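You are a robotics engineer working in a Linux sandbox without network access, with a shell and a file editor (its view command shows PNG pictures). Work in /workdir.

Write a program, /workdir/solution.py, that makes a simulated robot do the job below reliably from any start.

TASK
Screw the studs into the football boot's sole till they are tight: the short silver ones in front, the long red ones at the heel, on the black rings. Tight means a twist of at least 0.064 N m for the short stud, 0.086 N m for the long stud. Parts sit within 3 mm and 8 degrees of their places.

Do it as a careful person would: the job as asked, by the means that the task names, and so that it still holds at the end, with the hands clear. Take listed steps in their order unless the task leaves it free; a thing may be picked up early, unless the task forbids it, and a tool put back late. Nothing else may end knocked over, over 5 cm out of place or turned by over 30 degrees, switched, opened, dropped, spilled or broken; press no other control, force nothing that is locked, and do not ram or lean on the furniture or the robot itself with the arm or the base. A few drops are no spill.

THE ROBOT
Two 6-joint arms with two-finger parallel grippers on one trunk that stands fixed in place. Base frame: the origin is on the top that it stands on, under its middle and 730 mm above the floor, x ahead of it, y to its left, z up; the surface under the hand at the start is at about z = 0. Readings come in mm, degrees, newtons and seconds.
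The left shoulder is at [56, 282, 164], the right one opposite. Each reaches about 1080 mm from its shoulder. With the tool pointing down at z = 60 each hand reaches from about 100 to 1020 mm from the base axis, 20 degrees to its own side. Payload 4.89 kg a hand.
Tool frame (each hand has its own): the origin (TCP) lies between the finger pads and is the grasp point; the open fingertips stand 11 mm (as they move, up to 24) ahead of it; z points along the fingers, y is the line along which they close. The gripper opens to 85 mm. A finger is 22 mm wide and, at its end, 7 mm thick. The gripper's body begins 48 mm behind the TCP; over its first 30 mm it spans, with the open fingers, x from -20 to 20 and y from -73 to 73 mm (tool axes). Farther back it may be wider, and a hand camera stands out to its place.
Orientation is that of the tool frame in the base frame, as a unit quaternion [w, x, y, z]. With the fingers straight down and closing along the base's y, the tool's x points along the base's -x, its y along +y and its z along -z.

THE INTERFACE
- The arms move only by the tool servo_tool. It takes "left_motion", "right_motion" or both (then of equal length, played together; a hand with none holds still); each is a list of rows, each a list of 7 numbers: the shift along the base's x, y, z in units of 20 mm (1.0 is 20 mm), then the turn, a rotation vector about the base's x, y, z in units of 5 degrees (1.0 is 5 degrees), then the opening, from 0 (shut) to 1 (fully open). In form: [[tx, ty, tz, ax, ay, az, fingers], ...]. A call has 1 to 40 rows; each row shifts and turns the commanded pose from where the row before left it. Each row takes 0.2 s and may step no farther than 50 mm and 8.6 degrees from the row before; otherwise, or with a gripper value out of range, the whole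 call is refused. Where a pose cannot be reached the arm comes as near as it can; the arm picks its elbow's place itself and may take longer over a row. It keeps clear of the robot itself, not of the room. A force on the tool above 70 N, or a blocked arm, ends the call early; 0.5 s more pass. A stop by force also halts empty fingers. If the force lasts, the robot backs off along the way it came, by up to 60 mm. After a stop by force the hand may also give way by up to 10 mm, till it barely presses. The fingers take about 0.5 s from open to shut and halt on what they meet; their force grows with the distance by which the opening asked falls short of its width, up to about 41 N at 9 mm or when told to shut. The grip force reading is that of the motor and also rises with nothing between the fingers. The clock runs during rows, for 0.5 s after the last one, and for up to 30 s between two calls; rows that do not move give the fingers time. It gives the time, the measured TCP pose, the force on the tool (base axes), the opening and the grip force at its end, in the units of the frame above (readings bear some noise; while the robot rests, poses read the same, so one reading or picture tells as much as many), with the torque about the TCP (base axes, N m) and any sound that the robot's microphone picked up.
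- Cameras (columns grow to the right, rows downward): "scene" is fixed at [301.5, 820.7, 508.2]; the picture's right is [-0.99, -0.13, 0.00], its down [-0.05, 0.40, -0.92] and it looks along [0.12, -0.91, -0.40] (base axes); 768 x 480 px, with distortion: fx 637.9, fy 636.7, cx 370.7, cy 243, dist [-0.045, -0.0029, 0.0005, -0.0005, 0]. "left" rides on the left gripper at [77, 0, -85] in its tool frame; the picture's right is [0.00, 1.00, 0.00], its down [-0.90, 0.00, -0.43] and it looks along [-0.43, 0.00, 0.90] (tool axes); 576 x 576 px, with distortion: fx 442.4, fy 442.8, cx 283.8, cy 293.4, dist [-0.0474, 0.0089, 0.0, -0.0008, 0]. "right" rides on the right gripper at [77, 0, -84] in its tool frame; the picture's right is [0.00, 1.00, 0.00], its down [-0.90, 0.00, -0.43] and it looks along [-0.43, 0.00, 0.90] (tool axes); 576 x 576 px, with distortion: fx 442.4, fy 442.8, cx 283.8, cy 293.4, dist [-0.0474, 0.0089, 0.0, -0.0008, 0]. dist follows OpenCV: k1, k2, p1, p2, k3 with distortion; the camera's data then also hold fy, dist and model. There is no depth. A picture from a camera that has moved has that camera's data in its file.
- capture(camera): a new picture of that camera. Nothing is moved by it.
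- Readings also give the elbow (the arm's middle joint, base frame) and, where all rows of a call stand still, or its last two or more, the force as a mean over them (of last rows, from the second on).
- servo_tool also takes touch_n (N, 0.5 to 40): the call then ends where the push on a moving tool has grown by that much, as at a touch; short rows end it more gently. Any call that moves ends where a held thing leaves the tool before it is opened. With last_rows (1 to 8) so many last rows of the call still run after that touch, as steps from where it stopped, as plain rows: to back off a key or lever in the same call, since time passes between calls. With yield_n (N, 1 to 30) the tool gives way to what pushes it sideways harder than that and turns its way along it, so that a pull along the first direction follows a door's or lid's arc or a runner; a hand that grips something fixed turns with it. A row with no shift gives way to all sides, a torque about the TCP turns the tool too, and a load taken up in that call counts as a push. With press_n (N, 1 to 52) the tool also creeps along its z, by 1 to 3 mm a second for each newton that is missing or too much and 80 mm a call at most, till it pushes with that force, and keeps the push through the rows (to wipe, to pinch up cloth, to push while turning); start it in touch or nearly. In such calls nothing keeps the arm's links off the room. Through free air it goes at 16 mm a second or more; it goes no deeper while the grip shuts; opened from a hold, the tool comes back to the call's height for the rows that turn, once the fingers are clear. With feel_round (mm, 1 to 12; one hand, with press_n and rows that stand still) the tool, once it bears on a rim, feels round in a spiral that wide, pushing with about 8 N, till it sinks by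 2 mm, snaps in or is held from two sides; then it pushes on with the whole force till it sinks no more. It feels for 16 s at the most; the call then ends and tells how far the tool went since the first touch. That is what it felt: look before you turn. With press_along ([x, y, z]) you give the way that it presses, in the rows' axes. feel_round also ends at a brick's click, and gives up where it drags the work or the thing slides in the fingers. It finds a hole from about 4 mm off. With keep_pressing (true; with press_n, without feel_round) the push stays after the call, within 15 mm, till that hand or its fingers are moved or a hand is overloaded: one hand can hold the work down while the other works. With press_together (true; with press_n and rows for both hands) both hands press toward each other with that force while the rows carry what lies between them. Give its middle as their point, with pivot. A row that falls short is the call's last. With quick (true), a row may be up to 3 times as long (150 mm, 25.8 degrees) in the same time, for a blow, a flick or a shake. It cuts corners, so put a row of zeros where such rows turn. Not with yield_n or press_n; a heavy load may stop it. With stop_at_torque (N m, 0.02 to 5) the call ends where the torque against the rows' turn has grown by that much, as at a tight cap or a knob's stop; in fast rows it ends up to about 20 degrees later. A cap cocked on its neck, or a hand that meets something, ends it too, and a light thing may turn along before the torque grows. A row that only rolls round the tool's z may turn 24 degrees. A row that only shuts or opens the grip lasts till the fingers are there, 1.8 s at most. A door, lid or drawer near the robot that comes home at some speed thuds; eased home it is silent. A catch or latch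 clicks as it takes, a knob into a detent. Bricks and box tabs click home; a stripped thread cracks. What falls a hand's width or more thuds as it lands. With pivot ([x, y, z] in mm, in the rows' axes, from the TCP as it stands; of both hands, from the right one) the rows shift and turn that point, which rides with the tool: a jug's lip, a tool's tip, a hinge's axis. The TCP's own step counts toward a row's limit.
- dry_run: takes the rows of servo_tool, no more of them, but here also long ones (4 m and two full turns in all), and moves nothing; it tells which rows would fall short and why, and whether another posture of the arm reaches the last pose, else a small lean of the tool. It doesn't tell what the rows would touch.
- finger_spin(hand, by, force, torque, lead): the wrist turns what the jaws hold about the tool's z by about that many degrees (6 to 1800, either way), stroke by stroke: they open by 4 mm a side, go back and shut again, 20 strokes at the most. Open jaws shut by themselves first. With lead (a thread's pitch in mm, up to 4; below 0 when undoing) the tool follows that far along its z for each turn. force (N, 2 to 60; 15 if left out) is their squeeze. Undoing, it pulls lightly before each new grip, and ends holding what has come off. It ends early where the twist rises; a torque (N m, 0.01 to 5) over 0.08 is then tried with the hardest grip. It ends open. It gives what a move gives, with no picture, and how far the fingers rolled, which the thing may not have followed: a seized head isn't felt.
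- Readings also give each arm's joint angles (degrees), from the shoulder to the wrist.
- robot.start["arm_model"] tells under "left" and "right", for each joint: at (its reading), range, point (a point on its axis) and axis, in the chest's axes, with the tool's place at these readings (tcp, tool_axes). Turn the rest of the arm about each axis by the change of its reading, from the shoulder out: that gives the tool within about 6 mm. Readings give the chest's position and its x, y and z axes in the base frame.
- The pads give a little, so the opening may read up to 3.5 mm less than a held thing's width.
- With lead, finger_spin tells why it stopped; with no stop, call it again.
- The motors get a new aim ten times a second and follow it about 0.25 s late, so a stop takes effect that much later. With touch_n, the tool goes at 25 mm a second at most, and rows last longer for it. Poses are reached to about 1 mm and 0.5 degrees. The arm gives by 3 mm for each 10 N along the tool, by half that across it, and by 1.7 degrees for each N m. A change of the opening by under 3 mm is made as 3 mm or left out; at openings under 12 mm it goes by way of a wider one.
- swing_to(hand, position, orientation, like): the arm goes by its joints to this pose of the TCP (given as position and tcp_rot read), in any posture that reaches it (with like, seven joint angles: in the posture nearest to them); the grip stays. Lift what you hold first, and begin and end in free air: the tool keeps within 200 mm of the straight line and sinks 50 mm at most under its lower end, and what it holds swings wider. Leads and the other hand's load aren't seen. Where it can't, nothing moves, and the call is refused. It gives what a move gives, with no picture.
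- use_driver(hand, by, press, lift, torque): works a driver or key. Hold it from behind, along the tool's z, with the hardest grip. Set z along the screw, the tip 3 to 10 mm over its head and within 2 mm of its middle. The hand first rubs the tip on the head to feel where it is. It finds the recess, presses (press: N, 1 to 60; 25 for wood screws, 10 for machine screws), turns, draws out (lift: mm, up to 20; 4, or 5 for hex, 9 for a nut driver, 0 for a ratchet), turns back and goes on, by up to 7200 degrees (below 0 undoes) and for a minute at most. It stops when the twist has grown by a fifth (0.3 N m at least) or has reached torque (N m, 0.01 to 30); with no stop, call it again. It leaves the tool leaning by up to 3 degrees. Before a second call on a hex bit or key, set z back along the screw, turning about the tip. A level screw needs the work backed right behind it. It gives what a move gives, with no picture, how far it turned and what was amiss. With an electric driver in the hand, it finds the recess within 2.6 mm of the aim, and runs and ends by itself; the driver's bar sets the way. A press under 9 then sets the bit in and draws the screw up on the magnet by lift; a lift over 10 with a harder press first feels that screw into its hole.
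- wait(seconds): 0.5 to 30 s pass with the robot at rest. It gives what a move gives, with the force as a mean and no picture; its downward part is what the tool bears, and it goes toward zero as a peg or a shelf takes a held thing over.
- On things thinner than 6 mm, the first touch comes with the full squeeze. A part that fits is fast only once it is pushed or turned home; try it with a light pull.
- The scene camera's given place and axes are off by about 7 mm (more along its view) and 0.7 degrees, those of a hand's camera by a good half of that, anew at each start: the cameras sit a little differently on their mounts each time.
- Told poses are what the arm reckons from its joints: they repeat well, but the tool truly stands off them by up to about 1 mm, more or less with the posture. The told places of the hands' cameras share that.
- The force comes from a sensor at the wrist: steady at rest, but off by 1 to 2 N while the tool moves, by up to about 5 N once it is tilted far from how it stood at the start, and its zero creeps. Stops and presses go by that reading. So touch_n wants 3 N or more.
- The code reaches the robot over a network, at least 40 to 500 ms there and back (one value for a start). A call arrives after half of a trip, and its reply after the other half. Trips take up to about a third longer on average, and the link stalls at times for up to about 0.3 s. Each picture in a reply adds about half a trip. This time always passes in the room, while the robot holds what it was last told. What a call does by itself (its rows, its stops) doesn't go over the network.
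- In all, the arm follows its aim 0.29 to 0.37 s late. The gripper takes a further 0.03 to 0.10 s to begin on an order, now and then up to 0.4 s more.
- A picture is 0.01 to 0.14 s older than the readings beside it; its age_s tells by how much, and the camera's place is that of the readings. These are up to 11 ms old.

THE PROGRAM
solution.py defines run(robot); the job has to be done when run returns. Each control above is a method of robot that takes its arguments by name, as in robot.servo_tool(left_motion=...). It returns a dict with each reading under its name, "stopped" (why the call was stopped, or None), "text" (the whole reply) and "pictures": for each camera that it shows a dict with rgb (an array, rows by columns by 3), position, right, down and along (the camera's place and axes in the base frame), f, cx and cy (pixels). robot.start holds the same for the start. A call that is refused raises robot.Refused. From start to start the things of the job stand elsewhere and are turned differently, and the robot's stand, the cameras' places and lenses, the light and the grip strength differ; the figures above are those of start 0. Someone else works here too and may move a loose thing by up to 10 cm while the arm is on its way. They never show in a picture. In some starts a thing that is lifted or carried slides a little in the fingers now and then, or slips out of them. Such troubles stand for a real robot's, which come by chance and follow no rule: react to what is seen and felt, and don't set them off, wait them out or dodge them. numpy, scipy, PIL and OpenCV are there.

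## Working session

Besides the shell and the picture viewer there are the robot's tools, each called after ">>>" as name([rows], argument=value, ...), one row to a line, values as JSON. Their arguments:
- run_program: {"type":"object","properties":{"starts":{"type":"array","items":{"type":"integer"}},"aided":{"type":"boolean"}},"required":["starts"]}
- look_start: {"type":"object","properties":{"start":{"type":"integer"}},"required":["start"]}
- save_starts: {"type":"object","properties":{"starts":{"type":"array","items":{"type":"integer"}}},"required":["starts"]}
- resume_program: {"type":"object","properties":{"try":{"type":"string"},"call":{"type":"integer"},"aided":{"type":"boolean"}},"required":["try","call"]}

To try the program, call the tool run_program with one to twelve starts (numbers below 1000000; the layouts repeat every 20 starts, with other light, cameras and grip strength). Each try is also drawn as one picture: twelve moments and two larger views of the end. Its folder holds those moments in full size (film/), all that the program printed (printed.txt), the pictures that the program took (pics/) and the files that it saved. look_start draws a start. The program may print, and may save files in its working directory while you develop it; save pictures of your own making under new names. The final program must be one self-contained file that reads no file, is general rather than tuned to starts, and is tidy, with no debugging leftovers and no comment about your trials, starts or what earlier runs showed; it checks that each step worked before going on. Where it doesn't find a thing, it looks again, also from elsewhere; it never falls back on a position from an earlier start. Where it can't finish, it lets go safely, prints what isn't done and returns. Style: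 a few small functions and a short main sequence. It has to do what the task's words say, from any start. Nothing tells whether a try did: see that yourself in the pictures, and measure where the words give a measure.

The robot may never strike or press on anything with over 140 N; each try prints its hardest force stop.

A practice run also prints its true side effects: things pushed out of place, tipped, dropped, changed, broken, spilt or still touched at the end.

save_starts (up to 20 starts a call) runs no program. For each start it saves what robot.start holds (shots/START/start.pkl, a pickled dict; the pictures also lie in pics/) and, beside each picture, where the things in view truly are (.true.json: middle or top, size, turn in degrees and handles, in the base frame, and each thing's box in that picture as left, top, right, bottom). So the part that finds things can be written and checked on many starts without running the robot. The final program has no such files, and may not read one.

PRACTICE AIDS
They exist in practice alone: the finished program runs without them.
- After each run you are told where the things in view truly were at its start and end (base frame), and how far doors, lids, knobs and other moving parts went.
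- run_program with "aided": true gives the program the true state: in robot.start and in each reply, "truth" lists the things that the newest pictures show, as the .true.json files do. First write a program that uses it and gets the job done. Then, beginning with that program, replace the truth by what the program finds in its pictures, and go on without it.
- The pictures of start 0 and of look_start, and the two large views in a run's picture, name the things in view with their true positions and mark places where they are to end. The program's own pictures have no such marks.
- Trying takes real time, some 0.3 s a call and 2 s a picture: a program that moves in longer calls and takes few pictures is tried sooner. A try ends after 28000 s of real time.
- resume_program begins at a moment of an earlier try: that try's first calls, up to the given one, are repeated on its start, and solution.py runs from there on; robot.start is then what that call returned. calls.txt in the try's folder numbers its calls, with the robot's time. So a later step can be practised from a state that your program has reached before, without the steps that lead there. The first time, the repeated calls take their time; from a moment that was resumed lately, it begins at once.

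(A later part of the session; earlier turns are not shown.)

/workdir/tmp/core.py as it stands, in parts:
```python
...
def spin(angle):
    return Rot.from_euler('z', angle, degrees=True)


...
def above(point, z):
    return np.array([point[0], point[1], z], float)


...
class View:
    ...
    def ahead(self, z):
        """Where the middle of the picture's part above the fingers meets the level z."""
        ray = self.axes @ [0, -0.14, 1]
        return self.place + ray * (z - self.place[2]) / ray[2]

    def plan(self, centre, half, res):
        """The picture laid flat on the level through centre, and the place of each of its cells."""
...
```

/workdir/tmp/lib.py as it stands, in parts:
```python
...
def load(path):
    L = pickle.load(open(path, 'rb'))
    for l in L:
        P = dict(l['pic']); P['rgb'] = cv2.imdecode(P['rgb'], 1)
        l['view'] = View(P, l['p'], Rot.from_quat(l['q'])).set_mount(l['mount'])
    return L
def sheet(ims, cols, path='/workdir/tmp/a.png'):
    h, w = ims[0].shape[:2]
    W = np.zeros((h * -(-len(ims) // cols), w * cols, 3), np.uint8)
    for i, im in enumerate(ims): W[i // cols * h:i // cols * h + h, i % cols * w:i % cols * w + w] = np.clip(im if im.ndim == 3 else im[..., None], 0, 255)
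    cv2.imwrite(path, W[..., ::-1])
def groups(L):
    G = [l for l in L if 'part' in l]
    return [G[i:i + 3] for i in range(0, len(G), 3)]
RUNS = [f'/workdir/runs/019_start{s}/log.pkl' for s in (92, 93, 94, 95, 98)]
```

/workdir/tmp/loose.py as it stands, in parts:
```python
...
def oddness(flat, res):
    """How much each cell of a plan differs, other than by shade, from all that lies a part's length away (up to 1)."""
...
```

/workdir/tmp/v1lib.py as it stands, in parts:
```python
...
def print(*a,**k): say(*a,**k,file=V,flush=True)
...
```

View /workdir/tmp/a1.png

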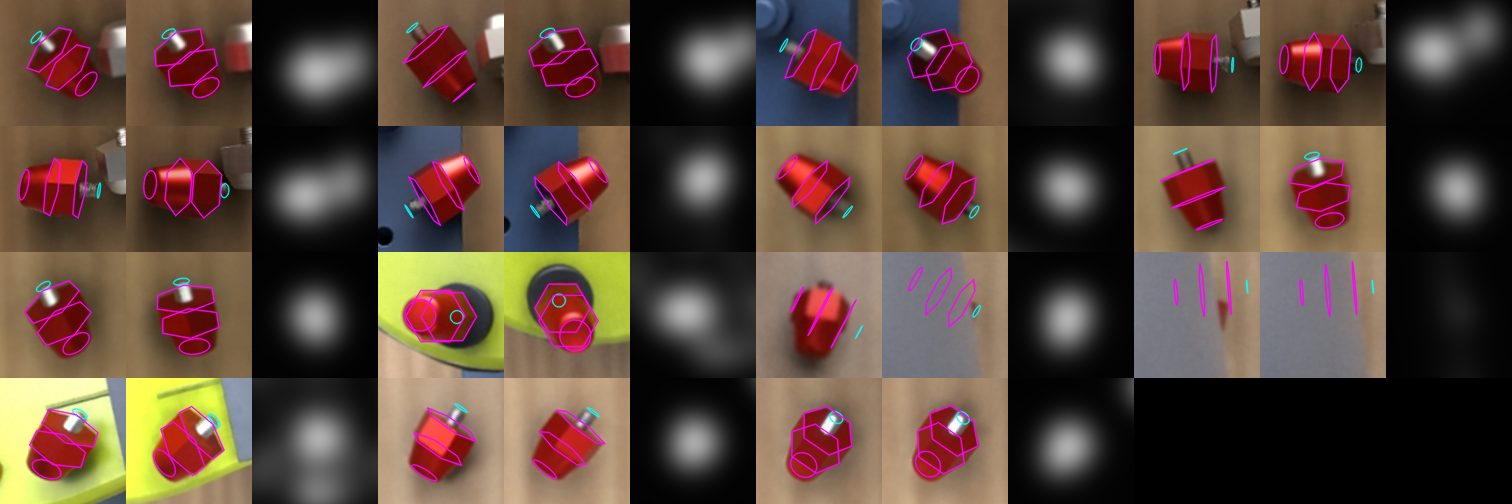

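```bash
cd /workdir && ls -la tmp && wc -l tmp/core.py && cat tmp/core.py
```

```text
total 11960
drwxr-xr-x 2 agent agent    4096 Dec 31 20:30 .
drwxr-xr-x 7 agent agent    4096 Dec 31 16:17 ..
-rw-r--r-- 1 agent agent 1392389 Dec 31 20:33 a.png
-rw-r--r-- 1 agent agent  756250 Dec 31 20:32 a1.png
-rw-r--r-- 1 agent agent    2011 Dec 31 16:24 b1.py
-rw-r--r-- 1 agent agent     894 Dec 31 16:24 b2.py
-rw-r--r-- 1 agent agent    2745 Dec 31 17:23 base.py
-rw-r--r-- 1 agent agent   22521 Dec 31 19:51 core.py
-rw-r--r-- 1 agent agent   22521 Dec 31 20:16 core_v2.py
-rw-r--r-- 1 agent agent    2621 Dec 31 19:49 debug.py
-rw-r--r-- 1 agent agent     569 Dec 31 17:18 dump.py
-rw-r--r-- 1 agent agent     944 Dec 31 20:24 lib.py
-rw-r--r-- 1 agent agent    4686 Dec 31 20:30 loose.py
-rw-r--r-- 1 agent agent    5832 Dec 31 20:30 loose_skin.py
-rw-r--r-- 1 agent agent 2838594 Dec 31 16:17 m0.png
-rw-r--r-- 1 agent agent 2986761 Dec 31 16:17 m12.png
-rw-r--r-- 1 agent agent  959667 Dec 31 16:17 m18.png
-rw-r--r-- 1 agent agent 3047390 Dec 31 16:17 m6.png
-rw-r--r-- 1 agent agent     325 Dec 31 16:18 mont.py
-rw-r--r-- 1 agent agent   60231 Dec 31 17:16 p.txt
-rw-r--r-- 1 agent agent    5385 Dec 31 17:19 probe1.py
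-rw-r--r-- 1 agent agent    5296 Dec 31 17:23 probe2.py
-rw-r--r-- 1 agent agent    4748 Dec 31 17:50 probe3.py
-rw-r--r-- 1 agent agent    2243 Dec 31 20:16 probe4.py
-rw-r--r-- 1 agent agent     882 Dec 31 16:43 t1.py
-rw-r--r-- 1 agent agent     706 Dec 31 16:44 t2.py
-rw-r--r-- 1 agent agent    1589 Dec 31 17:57 t3.py
-rw-r--r-- 1 agent agent    1327 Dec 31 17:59 t4.py
-rw-r--r-- 1 agent agent     394 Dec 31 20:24 t5.py
-rw-r--r-- 1 agent agent    1543 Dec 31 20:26 t6.py
-rw-r--r-- 1 agent agent   16256 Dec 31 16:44 v1.py
-rw-r--r-- 1 agent agent   15259 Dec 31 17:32 v1lib.py
-rw-r--r-- 1 agent agent    2672 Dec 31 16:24 vis0.py
523 tmp/core.py
"""Lays the spacer rings on a football boot's heel sockets and screws in its studs till they are tight.

The right hand works and sees by its own camera; the left arm is folded out of its way.
Lengths are in mm, angles in degrees, places in the base frame.
"""
from collections import namedtuple

import cv2
import numpy as np
from scipy.ndimage import map_coordinates
from scipy.optimize import least_squares
from scipy.spatial.transform import Rotation as Rot

UP = np.array([0.0, 0.0, 1.0])
STILL = np.zeros(3)
TIPS = 24.5  # the nearly shut fingertips stand this far ahead of the TCP
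TRAVEL_Z = 190.0  # a TCP this high carries a stud clear of the studded sole
WORK_YAW = 75.0  # turns the gripper's narrow side to the boot and its camera away from it
SOLE_Z = 112.0
BLOCK_Z = 16.0
BLOCK_SIZE = np.array([170.0, 100.0])
# The sockets' mouths in the boot's frame (x toward the toe): two at the heel, four in front.
SOCKETS = np.array([[-94, 22.5, 114.6], [-94, -22.5, 114.6], [22, 29, 112], [22, -29, 112], [76, 24, 112], [76, -32, 112]])

Kind = namedtuple('Kind', 'name width grip_z seat_z twist')
RING = Kind('spacer ring', 22, 42.5, SOLE_Z, 0)
LONG = Kind('long stud', 16, 41.8, SOLE_Z + 4, 0.086)
SHORT = Kind('short stud', 16, 41.8, SOLE_Z, 0.064)
Part = namedtuple('Part', 'kind middle corner')
STEPS = [(RING, 0), (RING, 1), (LONG, 0), (LONG, 1), (SHORT, 2), (SHORT, 3), (SHORT, 4), (SHORT, 5)]


class Trouble(Exception):
    """A step did not work."""


def spin(angle):
    return Rot.from_euler('z', angle, degrees=True)


def attitude(yaw, tilt=0):
    """The tool pointing down, leant over its closing line (camera side up) and then turned about the vertical."""
    return Rot.from_euler('ZY', [yaw, tilt + 180], degrees=True)


def wrap(angle, period=360):
    return (angle + period / 2) % period - period / 2


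def bearing(vector):
    return np.degrees(np.arctan2(vector[1], vector[0]))


def gap(a, b):
    return np.hypot(a[0] - b[0], a[1] - b[1])


def above(point, z):
    return np.array([point[0], point[1], z], float)


class Hand:
    """One arm with its gripper and camera."""

    def __init__(self, robot, side):
        self.robot, self.side, self.reply = robot, side, robot.start
        self.opening = 85
        self.mount = None  # the camera's place and rotation vector in the tool frame

    def read(self, name):
        return np.array(self.reply[f'{self.side}_{name}'], float)

    @property
    def position(self):
        return self.read('position')

    @property
    def rotation(self):
        return Rot.from_quat(np.roll(self.read('tcp_rot'), -1))

    @property
    def wrist(self):
        return self.read('joint angles')[-1]

    @property
    def yaw(self):
        unwound = self.read('joint angles')[0] - self.wrist
        return unwound + wrap(bearing(self.rotation.apply([0, 1, 0])) - 90 - unwound)

    @property
    def tilt(self):
        along = (spin(-self.yaw) * self.rotation).apply(UP)
        return np.degrees(np.arctan2(-along[0], -along[2]))

    def rows(self, steps, opening=None):
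        fingers = (self.opening if opening is None else opening) / 85
        return [[*map(float, np.r_[shift / 20, turn / 5]), fingers] for shift, turn in steps]

    def rests(self, count, opening=None):
        return self.rows([(STILL, STILL)] * count, opening)

    def rolls(self, angle, step, opening=None):
        """Rows that turn the tool about its axis, clockwise from above."""
        count = int(abs(angle) / step) + 1
        return self.rows([(STILL, -UP * angle / count)] * count, opening)

    def play(self, rows, **options):
        """Runs the rows and tells why they were stopped, if they were."""
        for first in range(0, len(rows), 40):
            self.reply = self.robot.servo_tool(**{f'{self.side}_motion': rows[first:first + 40]}, **options)
            if self.reply['stopped']:
                return self.reply['stopped']
        return None

    def move(self, *stops, yaw=None, tilt=0, step=45, rest=1, **options):
        """Takes the TCP through the stops in straight lines, turning to yaw and tilt on the way."""
        begin = np.array([self.yaw, self.tilt])
        end = np.array([begin[0] if yaw is None else yaw, tilt])
        corners = np.array([self.position, *stops], float)
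        lengths = np.linalg.norm(np.diff(corners, axis=0), axis=1) + 1e-6
        counts = np.ceil(np.maximum(lengths / step, lengths / lengths.sum() * np.linalg.norm(end - begin) / 7.5))
        way = np.concatenate([corners[:1]] + [np.linspace(a, b, int(n) + 1)[1:] for a, b, n in zip(corners, corners[1:], counts)])
        turns = [self.rotation] + [attitude(*angles) for angles in np.linspace(begin, end, len(way))[1:]]
        turns = [(b * a.inv()).as_rotvec(degrees=True) for a, b in zip(turns, turns[1:])]
        return self.play(self.rows(zip(np.diff(way, axis=0), turns)) + self.rests(rest), **options)

    def settle(self, goal, step=12):
        """Moves to goal and takes up what the arm falls short by."""
        for _ in range(3):
            self.move(goal, step=step)
            if abs(self.position - goal).max() < 0.6:
                return

    def travel(self, goal, yaw):
        """Goes to goal by way of a height that clears the boot."""
        z = max(TRAVEL_Z, goal[2])
        stops = [above(self.position, z)] if self.position[2] < TRAVEL_Z - 30 else []
        self.move(*stops, above(goal, z), goal, yaw=yaw, rest=2)

    def grip(self, opening):
        self.opening = opening
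        self.play(self.rests(3))

    def holds(self, kind):
        return abs(self.read('opening') - kind.width) < 1.2

    def look(self):
        picture = self.robot.capture(camera=self.side)['pictures'][self.side]
        if self.mount is None:
            axes = Rot.from_matrix(np.array([picture[k] for k in ('right', 'down', 'along')]).T)
            back = self.rotation.inv()
            self.mount = np.r_[back.apply(picture['position'] - self.position), (back * axes).as_rotvec()]
        return View(picture, self.position, self.rotation).set_mount(self.mount)

    def look_down(self, spot, z, yaw, ahead=0):
        """A picture with the TCP at height z and the camera over spot, or that far short of it."""
        self.travel(above(spot + spin(yaw).apply([77 - ahead, 0, 0]), z), yaw)
        return self.look()


class View:
    """A picture of a hand's camera, with the geometry that ties its pixels to places."""

    def __init__(self, picture, tcp, tool):
        self.rgb = picture['rgb'].astype(np.float32)
        self.lens = np.array([[picture['f'], 0, picture['cx']], [0, picture['fy'], picture['cy']], [0, 0, 1.0]])
        self.dist = np.array(picture['dist'], float)
        self.tcp, self.tool = tcp, tool
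        self.place = self.axes = None

    def set_mount(self, mount):
        self.place = self.tcp + self.tool.apply(mount[:3])
        self.axes = (self.tool * Rot.from_rotvec(mount[3:])).as_matrix()
        return self

    def pixel(self, points):
        q = (points - self.place) @ self.axes
        x, y = (np.clip(q[..., i] / np.maximum(q[..., 2], 1), -1.2, 1.2) for i in (0, 1))
        k1, k2, p1, p2, k3 = self.dist
        r = x * x + y * y
        g = 1 + r * (k1 + r * (k2 + r * k3))
        bent = np.stack([x * g + 2 * p1 * x * y + p2 * (r + 2 * x * x), y * g + p1 * (r + 2 * y * y) + 2 * p2 * x * y], -1)
        return bent * np.diag(self.lens)[:2] + self.lens[:2, 2]

    def ahead(self, z):
        """Where the middle of the picture's part above the fingers meets the level z."""
        ray = self.axes @ [0, -0.14, 1]
        return self.place + ray * (z - self.place[2]) / ray[2]

    def plan(self, centre, half, res):
        """The picture laid flat on the level through centre, and the place of each of its cells."""
        steps = np.arange(-half, half + res / 2, res)
        x, y = np.meshgrid(steps, steps)
        cells = np.stack([x, y, 0 * x], -1) + centre
        uv = self.pixel(cells).astype(np.float32)
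        return cv2.remap(self.rgb, uv[..., 0], uv[..., 1], cv2.INTER_LINEAR), cells


# ---- Reading pictures

def channels(rgb):
    return np.moveaxis(cv2.GaussianBlur(rgb, (0, 0), 1), -1, 0)


def lime(rgb):
    r, g, b = channels(rgb)
    return (g > 0.94 * r) & (b < 0.72 * g) & (g > 45)


def blue(rgb):
    r, g, b = channels(rgb)
    tint = (b - r) / (b + r + 6)
    rough = (tint > 0.17) & (b > 1.15 * g)
    return tint > 0.66 * np.percentile(tint[rough], 70) if rough.any() else rough


def morph(mask, operation, size):
    disc = cv2.getStructuringElement(cv2.MORPH_ELLIPSE, (int(size) | 1,) * 2)
    return cv2.morphologyEx(mask.astype(np.uint8), operation, disc) > 0


def regions(mask, least):
    """The mask's connected parts of at least that many cells, the largest first."""
    _, labels, stats, _ = cv2.connectedComponentsWithStats(mask.astype(np.uint8), connectivity=4)
    return [labels == i for i in np.argsort(-stats[1:, 4]) + 1 if stats[i, 4] >= least]


def hull(mask):
    filled = np.zeros(mask.shape, np.uint8)
    return cv2.fillConvexPoly(filled, cv2.convexHull(cv2.findNonZero(mask.astype(np.uint8))), 1) > 0


def sole_in(view):
    """The middle of the lime sole and, if its toe and heel both show on either side of the strap, its heading."""
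    flat, cells = view.plan(view.ahead(SOLE_Z), 300, 1.5)
    solid = morph(morph(lime(flat), cv2.MORPH_CLOSE, 3), cv2.MORPH_OPEN, 5)
    patches = [(cells[hull(m)].mean(0), hull(m).sum() * 1.5 ** 2) for m in regions(solid, 1500)]
    for toe, toe_area in patches:
        for heel, heel_area in patches:
            if 11500 < toe_area < 16000 and 4800 < heel_area < 7500 and 125 < gap(toe, heel) < 146:
                return (toe + heel) / 2, bearing(toe - heel)
    return (patches[0][0], None) if patches else (None, None)


def bore_near(view, guess, reach):
    """The middle of the dark bore in a brass socket within reach of guess, or None."""
    flat, cells = view.plan(guess, reach + 5, 0.2)
    r = np.hypot(*np.mgrid[-20:21, -20:21]).astype(np.float32) * 0.2
    score = cv2.matchTemplate(flat[..., 0] - flat[..., 2], np.clip(r - 2.2, 0, 0.6), cv2.TM_CCOEFF_NORMED, mask=np.float32(r < 3.9))
    score = np.nan_to_num(score, nan=0, posinf=0, neginf=0)
    if score.max() < 0.6:
        return None
    centre = cells[20:, 20:][np.unravel_index(score.argmax(), score.shape)].copy()
    spokes = spin(np.arange(0, 360, 7.5)[:, None]).apply([1, 0, 0])
    radii = np.arange(1.4, 3.6, 0.05)
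    brass = cv2.GaussianBlur(view.rgb[..., 0] - view.rgb[..., 2], (0, 0), 0.7)
    for _ in range(2):
        uv = view.pixel(centre + spokes[:, None] * radii[:, None])
        slope = np.gradient(map_coordinates(brass, [uv[..., 1], uv[..., 0]], order=1), axis=1)
        weight = np.clip(slope - 0.5 * slope.max(1, keepdims=True), 1e-9, None)
        edge = weight @ radii / weight.sum(1)
        circle = least_squares(lambda x: spokes[:, :2] @ x[:2] + x[2] - edge, [0, 0, 2.5], loss='soft_l1', f_scale=0.15)
        centre[:2] += circle.x[:2]
    return centre


def ring_near(view, guess, reach):
    """The middle of the best dark ring within reach of guess, at its height, and how well it matches (up to 1)."""
    flat, cells = view.plan(guess, reach + 14, 0.5)
    r = np.hypot(*np.mgrid[-28:29, -28:29]).astype(np.float32) * 0.5
    colour = flat.max(-1) - flat.min(-1) + 0.3 * flat.max(-1)
    score = cv2.matchTemplate(colour, np.float32((r > 11) | (r < 6)), cv2.TM_CCOEFF_NORMED, mask=np.float32((r < 14) & (r > 3.5)))
    score = np.nan_to_num(score, nan=0, posinf=0, neginf=0)
    return cells[28:, 28:][np.unravel_index(score.argmax(), score.shape)], score.max()


def parts_on(flat, cells, block):
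    """The rings and studs that stand out from a blue patch of a plan."""
    res = gap(cells[0, 0], cells[0, 1])
    parts = []
    for blob in regions(morph(hull(block) & ~block, cv2.MORPH_OPEN, 3 / res), 150 / res ** 2):
        spots = cells[hull(blob)]
        if len(spots) * res ** 2 < 620:
            r, g, _ = np.median(flat[blob], 0)
            middle = spots.mean(0)
            hollow = blue(flat)[np.linalg.norm(cells - middle, axis=-1) < 2.5].mean() > 0.5
            corner = np.degrees(np.angle(np.sum(((spots - middle) @ [1, 1j, 0]) ** 6))) / 6
            parts.append(Part(LONG if r > 1.7 * g else RING if hollow else SHORT, middle, corner))
    return parts


def part_near(view, kind, spot, reach):
    """The part of that kind that stands in the block within reach of spot, or None."""
    flat, cells = view.plan(spot, reach + 28, 0.25)
    parts = [p for block in regions(blue(flat), 8000)[:1] for p in parts_on(flat, cells, block)]
    return next((p for p in parts if p.kind is kind and gap(p.middle, spot) < reach), None)


def block_in(view):
    """The middle of the blue stud block and, if all of it shows, its heading and its parts."""
    flat, cells = view.plan(view.ahead(25), 280, 0.7)
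    patches = regions(blue(flat), 4000)
    for patch in patches:
        middle, size, angle = cv2.minAreaRect(cells[patch][:, :2].astype(np.float32))
        if np.all(abs(np.sort(size)[::-1] - BLOCK_SIZE) < 12) and patch.sum() * 0.7 ** 2 > 0.7 * BLOCK_SIZE.prod():
            return above(middle, BLOCK_Z), angle + 90 * (size[0] < size[1]), parts_on(flat, cells, patch)
    bluest = max(patches, key=lambda patch: flat[patch][:, 2].mean() / flat[patch][:, 1].mean(), default=None)
    return None if bluest is None else cells[bluest].mean(0), None, []


# ---- Finding the boot and the block

def sockets_of(boot):
    return spin(boot[2]).apply(SOCKETS) + above(boot, 0)


def find_boot(hand):
    """The boot's x, y and heading, to a few mm."""
    for spot in [(310, 190), (250, 80), (420, 250), (200, 280), (420, 50), (330, -80)]:
        spot, yaw = above(spot, SOLE_Z), 0
        for _ in range(3):
            middle, heading = sole_in(hand.look_down(spot, 310, yaw, 90))
            if middle is None:
                break
            if heading is not None and gap(middle, spot) < 20:
                return np.r_[(middle + spin(heading).apply([18.5, 0, 0]))[:2], heading + 1]
            spot, yaw = middle, yaw + 60 if heading is None else wrap(heading + 90, 180)
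    raise Trouble('the boot is not to be seen')


def calibrate(hand, boot):
    """Fits the camera's mount and the boot's place to the front sockets, seen from all round. None if they don't agree."""
    told, mount, seen = hand.mount, hand.mount, []
    toe = sockets_of(boot)[2:].mean(0)

    def misfit(x):
        errors = [view.set_mount(x[:6]).pixel(sockets_of(x[6:])[k]) - uv for view, k, uv in seen]
        return np.concatenate(errors + [(x[:6] - told) / [20, 20, 20, .03, .03, .03]])

    for yaw, z in (-100, 230), (0, 260), (110, 230), (120, 175), (10, 175), (-100, 175):
        hand.move(above(toe, z), yaw=yaw, rest=2)
        view = hand.look().set_mount(mount)
        bores = {k: bore_near(view, sockets_of(boot)[k], 14 if len(seen) < 8 else 6) for k in range(2, 6)}
        seen += [(view, k, view.pixel(bore)) for k, bore in bores.items() if bore is not None]
        fit = least_squares(misfit, np.r_[mount, boot], loss='soft_l1', f_scale=0.5, x_scale=[1, 1, 1, .01, .01, .01, 1, 1, 1])
        mount, boot = fit.x[:6], fit.x[6:]
    if len(seen) < 18 or np.percentile(abs(fit.fun), 90) > 0.8:
        return None
    hand.mount = mount
    return boot


def find_block(hand, last=None):
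    """The block's x, y and heading, and the parts that stand in it."""
    for spot in [(300, -125) if last is None else last, (300, -250), (420, -125), (200, -100), (330, 20)]:
        spot = above(spot, BLOCK_Z)
        for yaw in WORK_YAW, 0, 120:
            spot, heading, parts = block_in(hand.look_down(spot, 280, yaw, 75))
            if spot is None:
                break
            if heading is not None:
                return np.r_[spot[:2], heading], parts
    raise Trouble('the stud block is not to be seen')


class Bench:
    """What is known of the things on the table."""

    def __init__(self, hand):
        for _ in range(3):
            self.boot = calibrate(hand, find_boot(hand))
            if self.boot is not None:
                self.block, self.parts = find_block(hand)
                return
        raise Trouble("the boot's sockets are not to be seen")


# ---- Taking and fitting a part

def take_from_block(hand, bench, kind):
    """Grips a part that stands in the block and tells how far its axis is off the TCP's, along the tool's x."""
    hand.opening = kind.width + 14
    for _ in range(4):
        part = next((p for p in bench.parts if p.kind is kind), None)
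        seen = part and part_near(hand.look_down(part.middle, 165, WORK_YAW), kind, part.middle, 6)
        if seen:
            yaw = WORK_YAW + (0 if kind is RING else wrap(seen.corner - WORK_YAW, 60))
            hand.move(above(seen.middle, 150), above(seen.middle, 72), yaw=yaw, rest=2)
            if part_near(hand.look(), kind, seen.middle, 4):
                hand.move(above(seen.middle, 62), rest=0)
                if not hand.move(above(seen.middle, kind.grip_z), step=5, touch_n=5) or hand.position[2] < kind.grip_z + 1.5:
                    hand.grip(0)
                    if hand.holds(kind):
                        bench.parts = [p for p in bench.parts if p is not part]
                        offset = hand.rotation.inv().apply(above(seen.middle - hand.position, 0))[0]
                        hand.move(hand.position + 12 * UP, step=6, rest=0)
                        return offset
                    hand.grip(kind.width + 14)
        bench.block, bench.parts = find_block(hand, bench.block)
    raise Trouble(f'no {kind.name} could be taken')


def aim(hand, bench, kind, number, offset, z):
    """Brings the held part over a socket with the TCP at height z, and tells where the socket is."""
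    yaw = hand.yaw
    for _ in range(3):
        expected = sockets_of(bench.boot)[number]
        hand.travel(above(expected, 178), yaw)
        if not hand.holds(kind):
            raise Trouble(f'the {kind.name} slipped out of the fingers')
        socket = bore_near(hand.look(), expected, 9)
        if socket is not None:
            bench.boot[:2] += (socket - expected)[:2]
            hand.settle(above(socket - hand.rotation.apply([offset, 0, 0]), z))
            return socket
        bench.boot = find_boot(hand)
    raise Trouble('the socket is not to be seen')


def lay_ring(hand, bench, number, offset):
    socket = aim(hand, bench, RING, number, offset, SOLE_Z + TIPS + 10)
    hand.move(above(hand.position, SOLE_Z + TIPS + 1.2), step=3, touch_n=4)
    hand.grip(RING.width + 8)
    hand.move(above(hand.position, 180), step=15, rest=2)
    middle, match = ring_near(hand.look(), above(socket, SOLE_Z + 4), 8)
    if match < 0.6 or gap(middle, socket) > 1.8:
        raise Trouble('the ring is not round its socket')


def caught(hand):
    """Tells by a light pull whether the held stud is in its thread."""
    z = hand.position[2]
    hand.play(hand.rows([(2 * UP, STILL)] * 2) + hand.rests(2))
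    return hand.position[2] - z < 1 and hand.read('wrist_force')[2] < -2


def start_thread(hand, bench, kind, number, offset):
    """Sets the held stud into its socket and turns it till the thread has it. Tells where the socket is."""
    yaw = hand.yaw
    for attempt in range(3):
        socket = aim(hand, bench, kind, number, offset, kind.seat_z + TIPS + 16)
        hand.play(hand.rests(7), press_n=5)
        if attempt:
            hand.play(hand.rests(3), press_n=6, feel_round=3)
        hand.play(hand.rolls(165 - hand.wrist, 14), press_n=4)
        if not hand.holds(kind):
            raise Trouble(f'the {kind.name} slipped out of the fingers')
        if caught(hand):
            return socket
        hand.move(above(hand.position, 178))
        hand.move(hand.position, yaw=yaw)
    raise Trouble('the thread does not catch')


def regrip(hand, kind):
    """Lets go of the stud, winds the wrist back by whole flats and grips again."""
    loose = kind.width + 10
    back = 60 * ((hand.wrist + 150) // 60)
    hand.opening = 0
    hand.play(hand.rests(2, loose) + hand.rolls(-back, 23.5, loose) + hand.rests(1, loose) + hand.rests(3))
    if not hand.holds(kind):
        raise Trouble(f'the {kind.name} is not between the fingers')


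def snug(hand, kind):
    """Turns on in small steps and tells whether the twist rose well over what is tight."""
    if hand.wrist > 130:
        regrip(hand, kind)
    for _ in range(9):
        hand.play(hand.rolls(4, 5) + hand.rests(2))
        if hand.read('torque')[2] > kind.twist + 0.07:
            return True
    return False


def screw_in(hand, bench, kind, number, offset):
    socket = start_thread(hand, bench, kind, number, offset)
    hand.grip(kind.width + 10)
    hand.settle(above(socket, kind.seat_z + TIPS + 2.3))
    turned = 0
    while turned < 2700:
        regrip(hand, kind)
        begin = hand.wrist
        stopped = hand.play(hand.rolls(165 - begin, 23.5 if turned < 1100 else 12), stop_at_torque=0.06)
        turned += hand.wrist - begin
        if stopped and snug(hand, kind):
            hand.grip(kind.width + 10)
            hand.move(above(hand.position, 180), step=20, rest=0)
            return
    raise Trouble(f'the {kind.name} does not get tight')


def fit(hand, bench, kind, number):
    offset = take_from_block(hand, bench, kind)
    if kind is RING:
        lay_ring(hand, bench, number, offset)
    else:
        screw_in(hand, bench, kind, number, offset)


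def fold_away(left):
    """Draws the left arm in and turns it toward the trunk, high over the table."""
    base = above(left.robot.start['arm_model']['left']['point'][0], 0)
    heading = left.read('joint angles')[0]
    here = spin(heading).apply(left.position - base)
    folded = np.array([200, here[1], 620])
    way = [base + spin(-heading).apply(p) for p in np.linspace(here, folded, 14)]
    way += [base + spin(-a).apply(folded) for a in np.linspace(heading, 55, 11)[1:]]
    left.play(left.rows((shift, STILL) for shift in np.diff(way, axis=0)) + left.rests(1))


def run(robot):
    fold_away(Hand(robot, 'left'))
    hand = Hand(robot, 'right')
    hand.move(above(hand.position, 350), [330, -100, 330], yaw=0)
    bench = Bench(hand)
    for kind, number in STEPS:
        try:
            fit(hand, bench, kind, number)
        except Trouble as trouble:
            print(f'Not done: {kind.name} at socket {number + 1}: {trouble}')
            hand.grip(40)
    hand.move(above(hand.position, 280))
```

```bash
cd /workdir && cat tmp/loose.py && cat tmp/debug.py && cat tmp/t6.py && cat tmp/lib.py
```

```text
from core import *
import os
from scipy.optimize import differential_evolution

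# Outlines from the foot to the top, as radius and height over the middle of the hexagon or ring.
PROFILES = {
    RING: [(6.3, -2), (11, -2), (11, 2), (6.3, 2), (6.3, -2)],
    LONG: [(0, -10.5), (2.2, -10.5), (2.2, -4.5), (8, -4.5), (8, 4.5), (7.5, 4.5), (4.5, 13.5), (0, 13.5)],
    SHORT: [(0, -10.5), (2.2, -10.5), (2.2, -4.5), (8, -4.5), (8, 4.5), (7.5, 4.5), (5, 9.5), (0, 9.5)]}


def oddness(flat, res):
    """How much each cell of a plan differs, other than by shade, from all that lies a part's length away (up to 1)."""
    flat = cv2.GaussianBlur(flat, (0, 0), 0.7)
    light = flat.sum(-1) + 30
    tint = (flat + 10) / light[..., None]
    odd = np.ones_like(light)
    for shift in spin(np.arange(0, 360, 20)[:, None]).apply([28 / res, 0, 0])[:, :2].astype(int):
        unlike = np.linalg.norm(tint - np.roll(tint, shift, (0, 1)), axis=-1) / 0.1
        odd = np.minimum(odd, unlike + 2 * np.maximum(np.log(light / np.roll(light, shift, (0, 1))) - 0.2, 0))
    return odd


def grain(flat):
    """The edges in a plan, as complex numbers at twice their normal's angle; a clear edge has length 1."""
    dy, dx = np.gradient(np.log(cv2.GaussianBlur(flat, (0, 0), 0.8) + 20), axis=(0, 1))
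    return ((dx + 1j * dy) ** 2).sum(-1) / ((dx ** 2 + dy ** 2).sum(-1) + EPS ** 2)

EPS = 0.06
LAM = 0.002

def edges(kind):
    """The two ends of short pieces of a part's edges."""
    pieces = []
    for r, z in PROFILES[kind]:
        if r not in (0, 7.5) and (r, z) != (2.2, -4.5):
            turns = np.arange(0, 361, 10 if r > 3 else 30)
            rim = spin(turns[:, None]).apply([r, 0, 0]) / np.cos(np.radians(wrap(turns - 30, 60) * (r == 8)))[:, None] + z * UP
            pieces += zip(rim, rim[1:])
            if (r, z) == (8, -4.5):
                pieces += [(corner + h * UP, corner + (h + 1) * UP) for corner in rim[:-1:6] for h in range(9)]
    return np.array(pieces)



BASE = float(os.environ.get('BASE', 0.15)); BLOB = float(os.environ.get('BLOB', 100)); EPS = float(os.environ.get('EPS', 0.06)); POP = int(os.environ.get('POP', 15))

def pose_in(views, kind, spot, debug=None):
    """The middle and rotation with which a part near spot best explains the views, and how well it does."""
    res, half = 0.4, 60
    flats = [view.plan(spot, half, res)[0] for view in views]
    blobs = [cv2.GaussianBlur(oddness(flat, res), (0, 0), 7 / res) for flat in flats]
    grains = [grain(flat) for flat in flats]
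    radii, heights = np.transpose(PROFILES[kind]) * [[kind is not RING], [1]]
    pieces = edges(kind)

    def misfit(x, parts=False):
        turn = Rot.from_euler('ZYZ', x[3:].T, degrees=True).as_matrix()
        middle = x[:3].T[:, None]
        ends = pieces.transpose(1, 0, 2)[:, None] @ turn.transpose(0, 2, 1) + middle
        total = edge = 0
        for view, blob, g in zip(views, blobs, grains):
            def cell(p):
                return ((view.place - spot + (p - view.place) * (spot[2] - view.place[2]) / (p[..., 2:] - view.place[2]) + half) / res) @ [1, 1j, 0]
            toward = (view.place - spot) @ turn / np.linalg.norm(view.place - spot)
            onward = pieces.mean(1) + np.multiply.outer([2, 5, 9], toward[:, None])
            shown = (np.hypot(onward[..., 0], onward[..., 1]) > np.interp(onward[..., 2], heights, radii)).all(0)
            a, b = cell(ends)
            mid, way = (a + b) / 2, b - a
            along = -(map_coordinates(g, [mid.imag, mid.real], order=1) * np.exp(-2j * np.angle(way))).real
            edge += ((along - BASE) * abs(way) * shown).sum(1) * res
            c = cell(middle[:, 0])
            total += map_coordinates(blob, [c.imag, c.real], order=1) / blob[75:-75, 75:-75].max()
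        if parts: return total / len(views), edge / len(views)
        return -(BLOB * total + edge) / len(views)

    box = [*zip(spot - [14, 14, 20], spot + [14, 14, 20]), (-200, 200)]
    fits = [differential_evolution(misfit, box + [(tilt, tilt), (roll, roll)], strategy='rand1bin', recombination=0.9, mutation=(0.3, 0.8), popsize=POP, maxiter=150, tol=0.002, seed=0, polish=False, vectorized=True, updating='deferred')
            for tilt, roll in ([(0, 0), (40, 30), (90, 30), (110, 30), (180, 0)] if kind is not RING else [(0, 0), (30, 0)])]
    best = min(fits, key=lambda fit: fit.fun)
    if debug is not None:
        pp = np.array([np.ravel(misfit(f.x[:, None], True)) for f in fits]).T * [[100], [1]]
        debug['all'] = ' '.join(f'{a:.0f}/{b:.0f}' for a, b in pp.T)
        debug.update(odds=blobs, x=best.x, nit=best.nit)
    return best.x[:3], Rot.from_euler('ZYZ', best.x[3:], degrees=True), -best.fun


# ---- development instrumentation
import pickle, sys, traceback
np.set_printoptions(precision=2, suppress=True, linewidth=220)
V = open('verbose.txt', 'w'); LOG = []; CALLS = [0]
def note(*a): print(*a, file=V, flush=True)
_play, _look, _run = Hand.play, Hand.look, run
def who(depth=2):
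    f = sys._getframe(depth); names = []
    while f and f.f_code.co_name not in ('run', '<module>'):
        if f.f_code.co_name not in ('wrapped', 'play', 'look', '<lambda>'): names.append(f.f_code.co_name)
        f = f.f_back
    return '<'.join(names[:3])
def play(self, rows, **o):
    r = _play(self, rows, **o); l = self.reply; k = self.side
    extra = [x[:110] for x in l['text'].split('\n') if not x.startswith(('left_', 'right_', 'chest', 'time', 'right joints', 'left joints', 'head pan'))]
    note(f"  #{CALLS[0]} t{l['time']} {who()} n{len(rows)} {o or ''} {l[k+'_position']} y{self.yaw:.1f} p{self.tilt:.1f} F{l[k+'_wrist_force']} Tz {l[k+'_torque'][2]} op {l[k+'_opening']} {l[k+'_finger_force']} j6 {self.wrist}", extra or '')
    return r
class Spy:
    def __init__(s, r): s._r = r; s.start = r.start; s.last = None; s.Refused = r.Refused
    def __getattr__(s, n):
        f = getattr(s._r, n)
        def g(**k):
            CALLS[0] += 1; s.last = f(**k); return s.last
        return g
def look(self):
    v = _look(self); r = self.robot.last; T = r.get('truth') or []
    P = dict(r['pictures'][self.side]); P['rgb'] = cv2.imencode('.png', P['rgb'])[1]
    LOG.append(dict(tag=who(), call=CALLS[0], pic=P, p=self.position, q=self.rotation.as_quat(), mount=self.mount, truth=T, op=float(self.read('opening'))))
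    near = [f"{t['name']} {self.rotation.inv().apply(t['centre'] - self.position)} tilt {t['tilt']}" for t in T if t['name'] in ('short stud', 'long stud', 'spacer ring') and np.linalg.norm(t['centre'] - self.position) < 34]
    note(f'  #{CALLS[0]} LOOK {len(LOG) - 1} {who()}', near or '')
    return v
Hand.play, Hand.look = play, look
def trace(name, loud=False):
    f = globals().get(name)
    if f is None: return
    def wrapped(*a, **k):
        try: r = f(*a, **k)
        except Trouble as e:
            note(f'TROUBLE {name}: {e}')
            if loud: print(f'#{CALLS[0]} {name} trouble: {e}')
            raise
        note(f'{name} ->', ' '.join(str(r).split())[:200]); return r
    globals()[name] = wrapped
for n in ('find_boot calibrate find_block part_near ring_near aim caught snug take_from_block start_thread sole_in find_loose stand_up').split(): trace(n)
trace('fit', True)
def run(robot):
    try: _run(Spy(robot))
    finally: pickle.dump(LOG, open('log.pkl', 'wb'))
from lib import *
from loose import *
import loose
def draw(view, kind, middle, turn, centre):
    im, cells = view.plan(centre, 20, 0.32); im = np.ascontiguousarray(im.astype(np.uint8))
    def px(p):
        q = view.place + (p - view.place) * (centre[2] - view.place[2]) / (p[..., 2:] - view.place[2])
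        return np.int32(np.round((q[..., :2] - centre[:2] + 20) / 0.32 * 8))
    for r, z in PROFILES[kind]:
        if r in (0, 7.5) or (r == 2.2 and z > -5): continue
        n = 6 if r == 8 else 20
        P = spin(np.arange(0, 360, 360 / n)[:, None]).apply([r / np.cos(np.pi / n), 0, 0]) + z * UP
        cv2.polylines(im, [px(turn.apply(P) + middle)], True, (0, 255, 255) if r == 2.2 else (255, 0, 255), 1, cv2.LINE_AA, 3)
    return im
if __name__ == '__main__':
    name = sys.argv[1]; ims = []; rng = np.random.default_rng(0)
    for r in RUNS:
        for g in groups(load(r)):
            t = g[0]['part']; kind = KINDS[t['name']]
            if not t['name'].startswith(name): continue
            c = np.array(t['centre']); d = {}; t0 = time.time()
            m, R, q = pose_in([l['view'] for l in g], kind, c + rng.uniform(-5, 5, 3), d)
            e = m + R.apply(UP) * {RING: 0, LONG: 1.5, SHORT: -0.5}[kind] - c
            print(r[23:25], g[0]['z'], t['tilt'], '->', d['x'][3:], e, d.get('all'), f"q{q:.2f} it{d['nit']} {time.time() - t0:.0f}s")
            ims += [draw(l['view'], kind, m, R, c) for l in g[:2]] + [cv2.resize(d['odds'][0][75:-75, 75:-75], (126, 126))[..., None].repeat(3, -1) * 255]
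    sheet(ims, 12)
import pickle, sys, time, os
sys.path.insert(0, '/workdir/tmp')
from core import *
np.set_printoptions(precision=1, suppress=True, linewidth=200)
KINDS = {k.name: k for k in (RING, LONG, SHORT)}
def load(path):
    L = pickle.load(open(path, 'rb'))
    for l in L:
        P = dict(l['pic']); P['rgb'] = cv2.imdecode(P['rgb'], 1)
        l['view'] = View(P, l['p'], Rot.from_quat(l['q'])).set_mount(l['mount'])
    return L
def sheet(ims, cols, path='/workdir/tmp/a.png'):
    h, w = ims[0].shape[:2]
    W = np.zeros((h * -(-len(ims) // cols), w * cols, 3), np.uint8)
    for i, im in enumerate(ims): W[i // cols * h:i // cols * h + h, i % cols * w:i % cols * w + w] = np.clip(im if im.ndim == 3 else im[..., None], 0, 255)
    cv2.imwrite(path, W[..., ::-1])
def groups(L):
    G = [l for l in L if 'part' in l]
    return [G[i:i + 3] for i in range(0, len(G), 3)]
RUNS = [f'/workdir/runs/019_start{s}/log.pkl' for s in (92, 93, 94, 95, 98)]
```

```bash
cd /workdir && cat tmp/probe4.py && cat > tmp/t7.py <<'EOF'
from lib import *
for r in RUNS:
    L = load(r); boot, block = L[0]['boot'], L[0]['block']
    print(r[-15:-8], 'boot', boot, 'block', block)
    for g in groups(L):
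        t = g[0]['part']; c = np.array(t['centre'])
        print('   ', t['name'], c, 'tilt', t['tilt'], 'in boot', spin(-boot[2]).apply(c - above(boot, 0))[:2], 'in block', spin(-block[2]).apply(c - above(block, 0))[:2])
EOF
cd tmp && python t7.py
```

```text
def _run(robot):
    fold_away(Hand(robot, 'left'))
    hand = Hand(robot, 'right')
    hand.move(above(hand.position, 350), [330, -100, 330], yaw=0)
    bench = Bench(hand)
    LOG.clear()
    rng = np.random.default_rng(int(bench.boot[0] * 7 + bench.boot[1]))
    site = above(bench.block, 0) + [0, -170, 0]
    for i, (kind, number) in enumerate(STEPS):
        take_from_block(hand, bench, kind)
        if i in (3, 6, 7):
            hand.travel(site + [(-70, 0, 70)[(3, 6, 7).index(i)], 0, 80], rng.uniform(0, 100))
            hand.move(above(hand.position, 55), tilt=rng.uniform(15, 50))
            hand.grip(30)
            hand.move(above(hand.position, 190))
        else:
            hand.move(above(hand.position, 190))
            d = above(sockets_of(bench.boot)[number], 190) - hand.position
            n = int(np.linalg.norm(d) / 45) + 1; k = rng.integers(0, n + 2)
            hand.play(hand.rows([(d / n, STILL)] * min(k, n)) + hand.rests(max(0, k - n)) + hand.rows([(d / n, STILL)] * max(0, n - k), kind.width + 5) + hand.rests(3, kind.width + 5))
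    LOG.clear()
    hand.opening = 85
    mid = (bench.boot + bench.block) / 2
    seen = {}
    def survey(spot):
        hand.look_down(spot, 300, 90)
    for dx, dy in [(-110, -400), (110, -400), (110, -150), (-110, -150), (-110, 100), (110, 100), (110, 300), (-110, 300)]:
        survey(above(mid, 0) + [dx, dy, 0])
        for t in LOG[-1]['truth']:
            if t['name'] in ('short stud', 'long stud', 'spacer ring') and all(np.linalg.norm(t['centre'] - np.array(k)) > 4 for k in seen):
                seen[tuple(t['centre'])] = t
    def close(p, z, way):
        hand.travel(above(p, z), hand.yaw)
        for w in way:
            hand.move(above(p, z), yaw=hand.yaw + hand.wrist - w, rest=2)
            hand.look(); LOG[-1]['part'] = t; LOG[-1]['z'] = z
    way = [-120, 0, 120]
    for p, t in seen.items():
        if not (130 < p[0] < bench.boot[0] + 190 and -450 < p[1] < 400): continue
        q = np.array(p) + rng.uniform(-4, 4, 3)
        close(q, 190 if p[2] > 100 else 165, way); way = way[::-1]
        if p[1] < bench.block[1] - 110:
            close(q, 85, way); way = way[::-1]
    LOG[0]['boot'], LOG[0]['block'] = bench.boot, bench.block
start92 boot [262.  194.3  94. ] block [ 343.3 -103.5   90. ]
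    spacer ring [268.  25.   2.] tilt 0 in boot [-169.3    5.7] in block [128.5  75.3]
    spacer ring [323.  18.   2.] tilt 0 in boot [-180.1  -48.6] in block [121.5  20.3]
    short stud [289. 219. 121.] tilt 0 in boot [ 22.8 -28.6] in block [322.5  54.3]
    short stud [244. 179. 120.] tilt 90 in boot [-14.  19.] in block [282.5  99.3]
    short stud [ 300. -286.    8.] tilt 90 in boot [-481.8   -4.7] in block [-182.5   43.3]
    short stud [ 300. -286.    8.] tilt 90 in boot [-481.8   -4.7] in block [-182.5   43.3]
    short stud [ 440. -252.    8.] tilt 90 in boot [-457.5 -146.7] in block [-148.5  -96.7]
    short stud [ 440. -252.    8.] tilt 90 in boot [-457.5 -146.7] in block [-148.5  -96.7]
    long stud [ 279. -283.    8.] tilt 105 in boot [-477.3   16.1] in block [-179.5   64.3]
    long stud [ 279. -283.    8.] tilt 105 in boot [-477.3   16.1] in block [-179.5   64.3]
    long stud [ 387. -151.   24.] tilt 105 in boot [-353.1 -100.8] in block [-47.5 -43.7]
start93 boot [408.8 210.6  73.1] block [ 343.6 -102.9   90. ]
    spacer ring [332.  39.   2.] tilt 180 in boot [-186.6   23.5] in block [141.9  11.6]
    spacer ring [ 452. -157.    2.] tilt 0 in boot [-339.1 -148.4] in block [ -54.1 -108.4]
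    short stud [598.  82.   8.] tilt 43 in boot [ -68.  -218.5] in block [ 184.9 -254.4]
    short stud [ 445. -254.    8.] tilt 90 in boot [-434.  -169.9] in block [-151.1 -101.4]
    short stud [ 445. -254.    8.] tilt 90 in boot [-434.  -169.9] in block [-151.1 -101.4]
    short stud [ 338. -277.    8.] tilt 90 in boot [-487.1  -74.2] in block [-174.1    5.6]
    short stud [ 338. -277.    8.] tilt 90 in boot [-487.1  -74.2] in block [-174.1    5.6]
    long stud [ 318. -267.    8.] tilt 90 in boot [-483.4  -52.2] in block [-164.1   25.6]
    long stud [ 318. -267.    8.] tilt 90 in boot [-483.4  -52.2] in block [-164.1   25.6]
    long stud [ 388. -137.   24.] tilt 90 in boot [-338.6  -81.3] in block [-34.1 -44.4]
start94 boot [ 366.9  182.9 -157.8] block [ 343.  -103.2   90. ]
    spacer ring [516.  76.   2.] tilt 0 in boot [-97.7 155.3] in block [ 179.2 -173. ]
    spacer ring [541. -76.   2.] tilt 0 in boot [-63.5 305.5] in block [  27.2 -198. ]
    short stud [ 352. -246.    8.] tilt 90 in boot [175.6 391.6] in block [-142.8   -9. ]
    short stud [ 352. -246.    8.] tilt 90 in boot [175.6 391.6] in block [-142.8   -9. ]
    short stud [364. 150. 120.] tilt 37 in boot [15.1 29.4] in block [253.2 -21. ]
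    short stud [291.  56.   8.] tilt 90 in boot [118.2  88.9] in block [159.2  52. ]
    short stud [ 397. -262.    8.] tilt 90 in boot [140.  423.4] in block [-158.8  -54. ]
    short stud [ 397. -262.    8.] tilt 90 in boot [140.  423.4] in block [-158.8  -54. ]
    long stud [439. 108.   8.] tilt 90 in boot [-38.5  96.6] in block [211.2 -96. ]
    long stud [ 270. -267.    8.] tilt 105 in boot [259.5 380.1] in block [-163.8   73. ]
    long stud [ 270. -267.    8.] tilt 105 in boot [259.5 380.1] in block [-163.8   73. ]
start95 boot [255.4  75.7  -3.1] block [ 245.8 -151.3   90.3]
    spacer ring [167. -91.   2.] tilt 180 in boot [ -79.3 -171.2] in block [60.8 78.5]
    spacer ring [164. 103. 114.] tilt 0 in boot [-92.7  22.4] in block [254.8  80.3]
    short stud [ 251. -311.    9.] tilt 114 in boot [  16.3 -386.4] in block [-159.7   -4.2]
    short stud [ 251. -311.    9.] tilt 114 in boot [  16.3 -386.4] in block [-159.7   -4.2]
    short stud [224. -20.   8.] tilt 90 in boot [-26.2 -97.2] in block [131.5  21. ]
    short stud [252.   3.   8.] tilt 90 in boot [  0.5 -72.8] in block [154.3  -7.1]
    short stud [ 353. -305.    8.] tilt 90 in boot [ 117.8 -374.9] in block [-154.3 -106.3]
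    short stud [ 353. -305.    8.] tilt 90 in boot [ 117.8 -374.9] in block [-154.3 -106.3]
    long stud [163. 103. 127.] tilt 0 in boot [-93.7  22.3] in block [254.8  81.3]
    long stud [ 181. -306.    8.] tilt 90 in boot [ -53.9 -385.1] in block [-154.3   65.7]
    long stud [ 181. -306.    8.] tilt 90 in boot [ -53.9 -385.1] in block [-154.3   65.7]
start98 boot [236.3 182.5 -12.3] block [ 287.7 -101.8   91.1]
    spacer ring [199.  90.   2.] tilt 0 in boot [-16.7 -98.3] in block [193.5  85.1]
    spacer ring [185.  81.   5.] tilt 166 in boot [ -28.5 -110.1] in block [184.7  99.3]
    short stud [ 355. -229.    8.] tilt 90 in boot [ 203.6 -376.8] in block [-128.4  -65. ]
    short stud [ 355. -229.    8.] tilt 90 in boot [ 203.6 -376.8] in block [-128.4  -65. ]
    short stud [235. 175. 120.] tilt 90 in boot [ 0.3 -7.6] in block [277.8  47.5]
    short stud [265. 206. 121.] tilt 0 in boot [23.  29.1] in block [308.2  17. ]
    short stud [ 249. -302.   10.] tilt 180 in boot [ 115.6 -470.7] in block [-199.4   42.4]
    short stud [ 249. -302.   10.] tilt 180 in boot [ 115.6 -470.7] in block [-199.4   42.4]
    long stud [179. 216. 120.] tilt 105 in boot [-63.1  20.5] in block [319.8 102.8]
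    long stud [ 209. -272.    8.] tilt 105 in boot [  70.1 -449.9] in block [-168.7   81.8]
    long stud [ 209. -272.    8.] tilt 105 in boot [  70.1 -449.9] in block [-168.7   81.8]
```

```bash
cd /workdir/tmp && cat > t8.py <<'EOF'
from lib import *
from loose import *
r = RUNS[int(sys.argv[1])]
L = load(r); ims = []
for l in L[:8]:
    v = l['view']
    flat, cells = v.plan(v.ahead(8), 230, 1.0)
    odd = oddness(flat, 1.0)
    ims += [flat[::1, ::1], odd * 255]
sheet(ims, 4)
EOF
python t8.py 0
```

```text
(no output)
```

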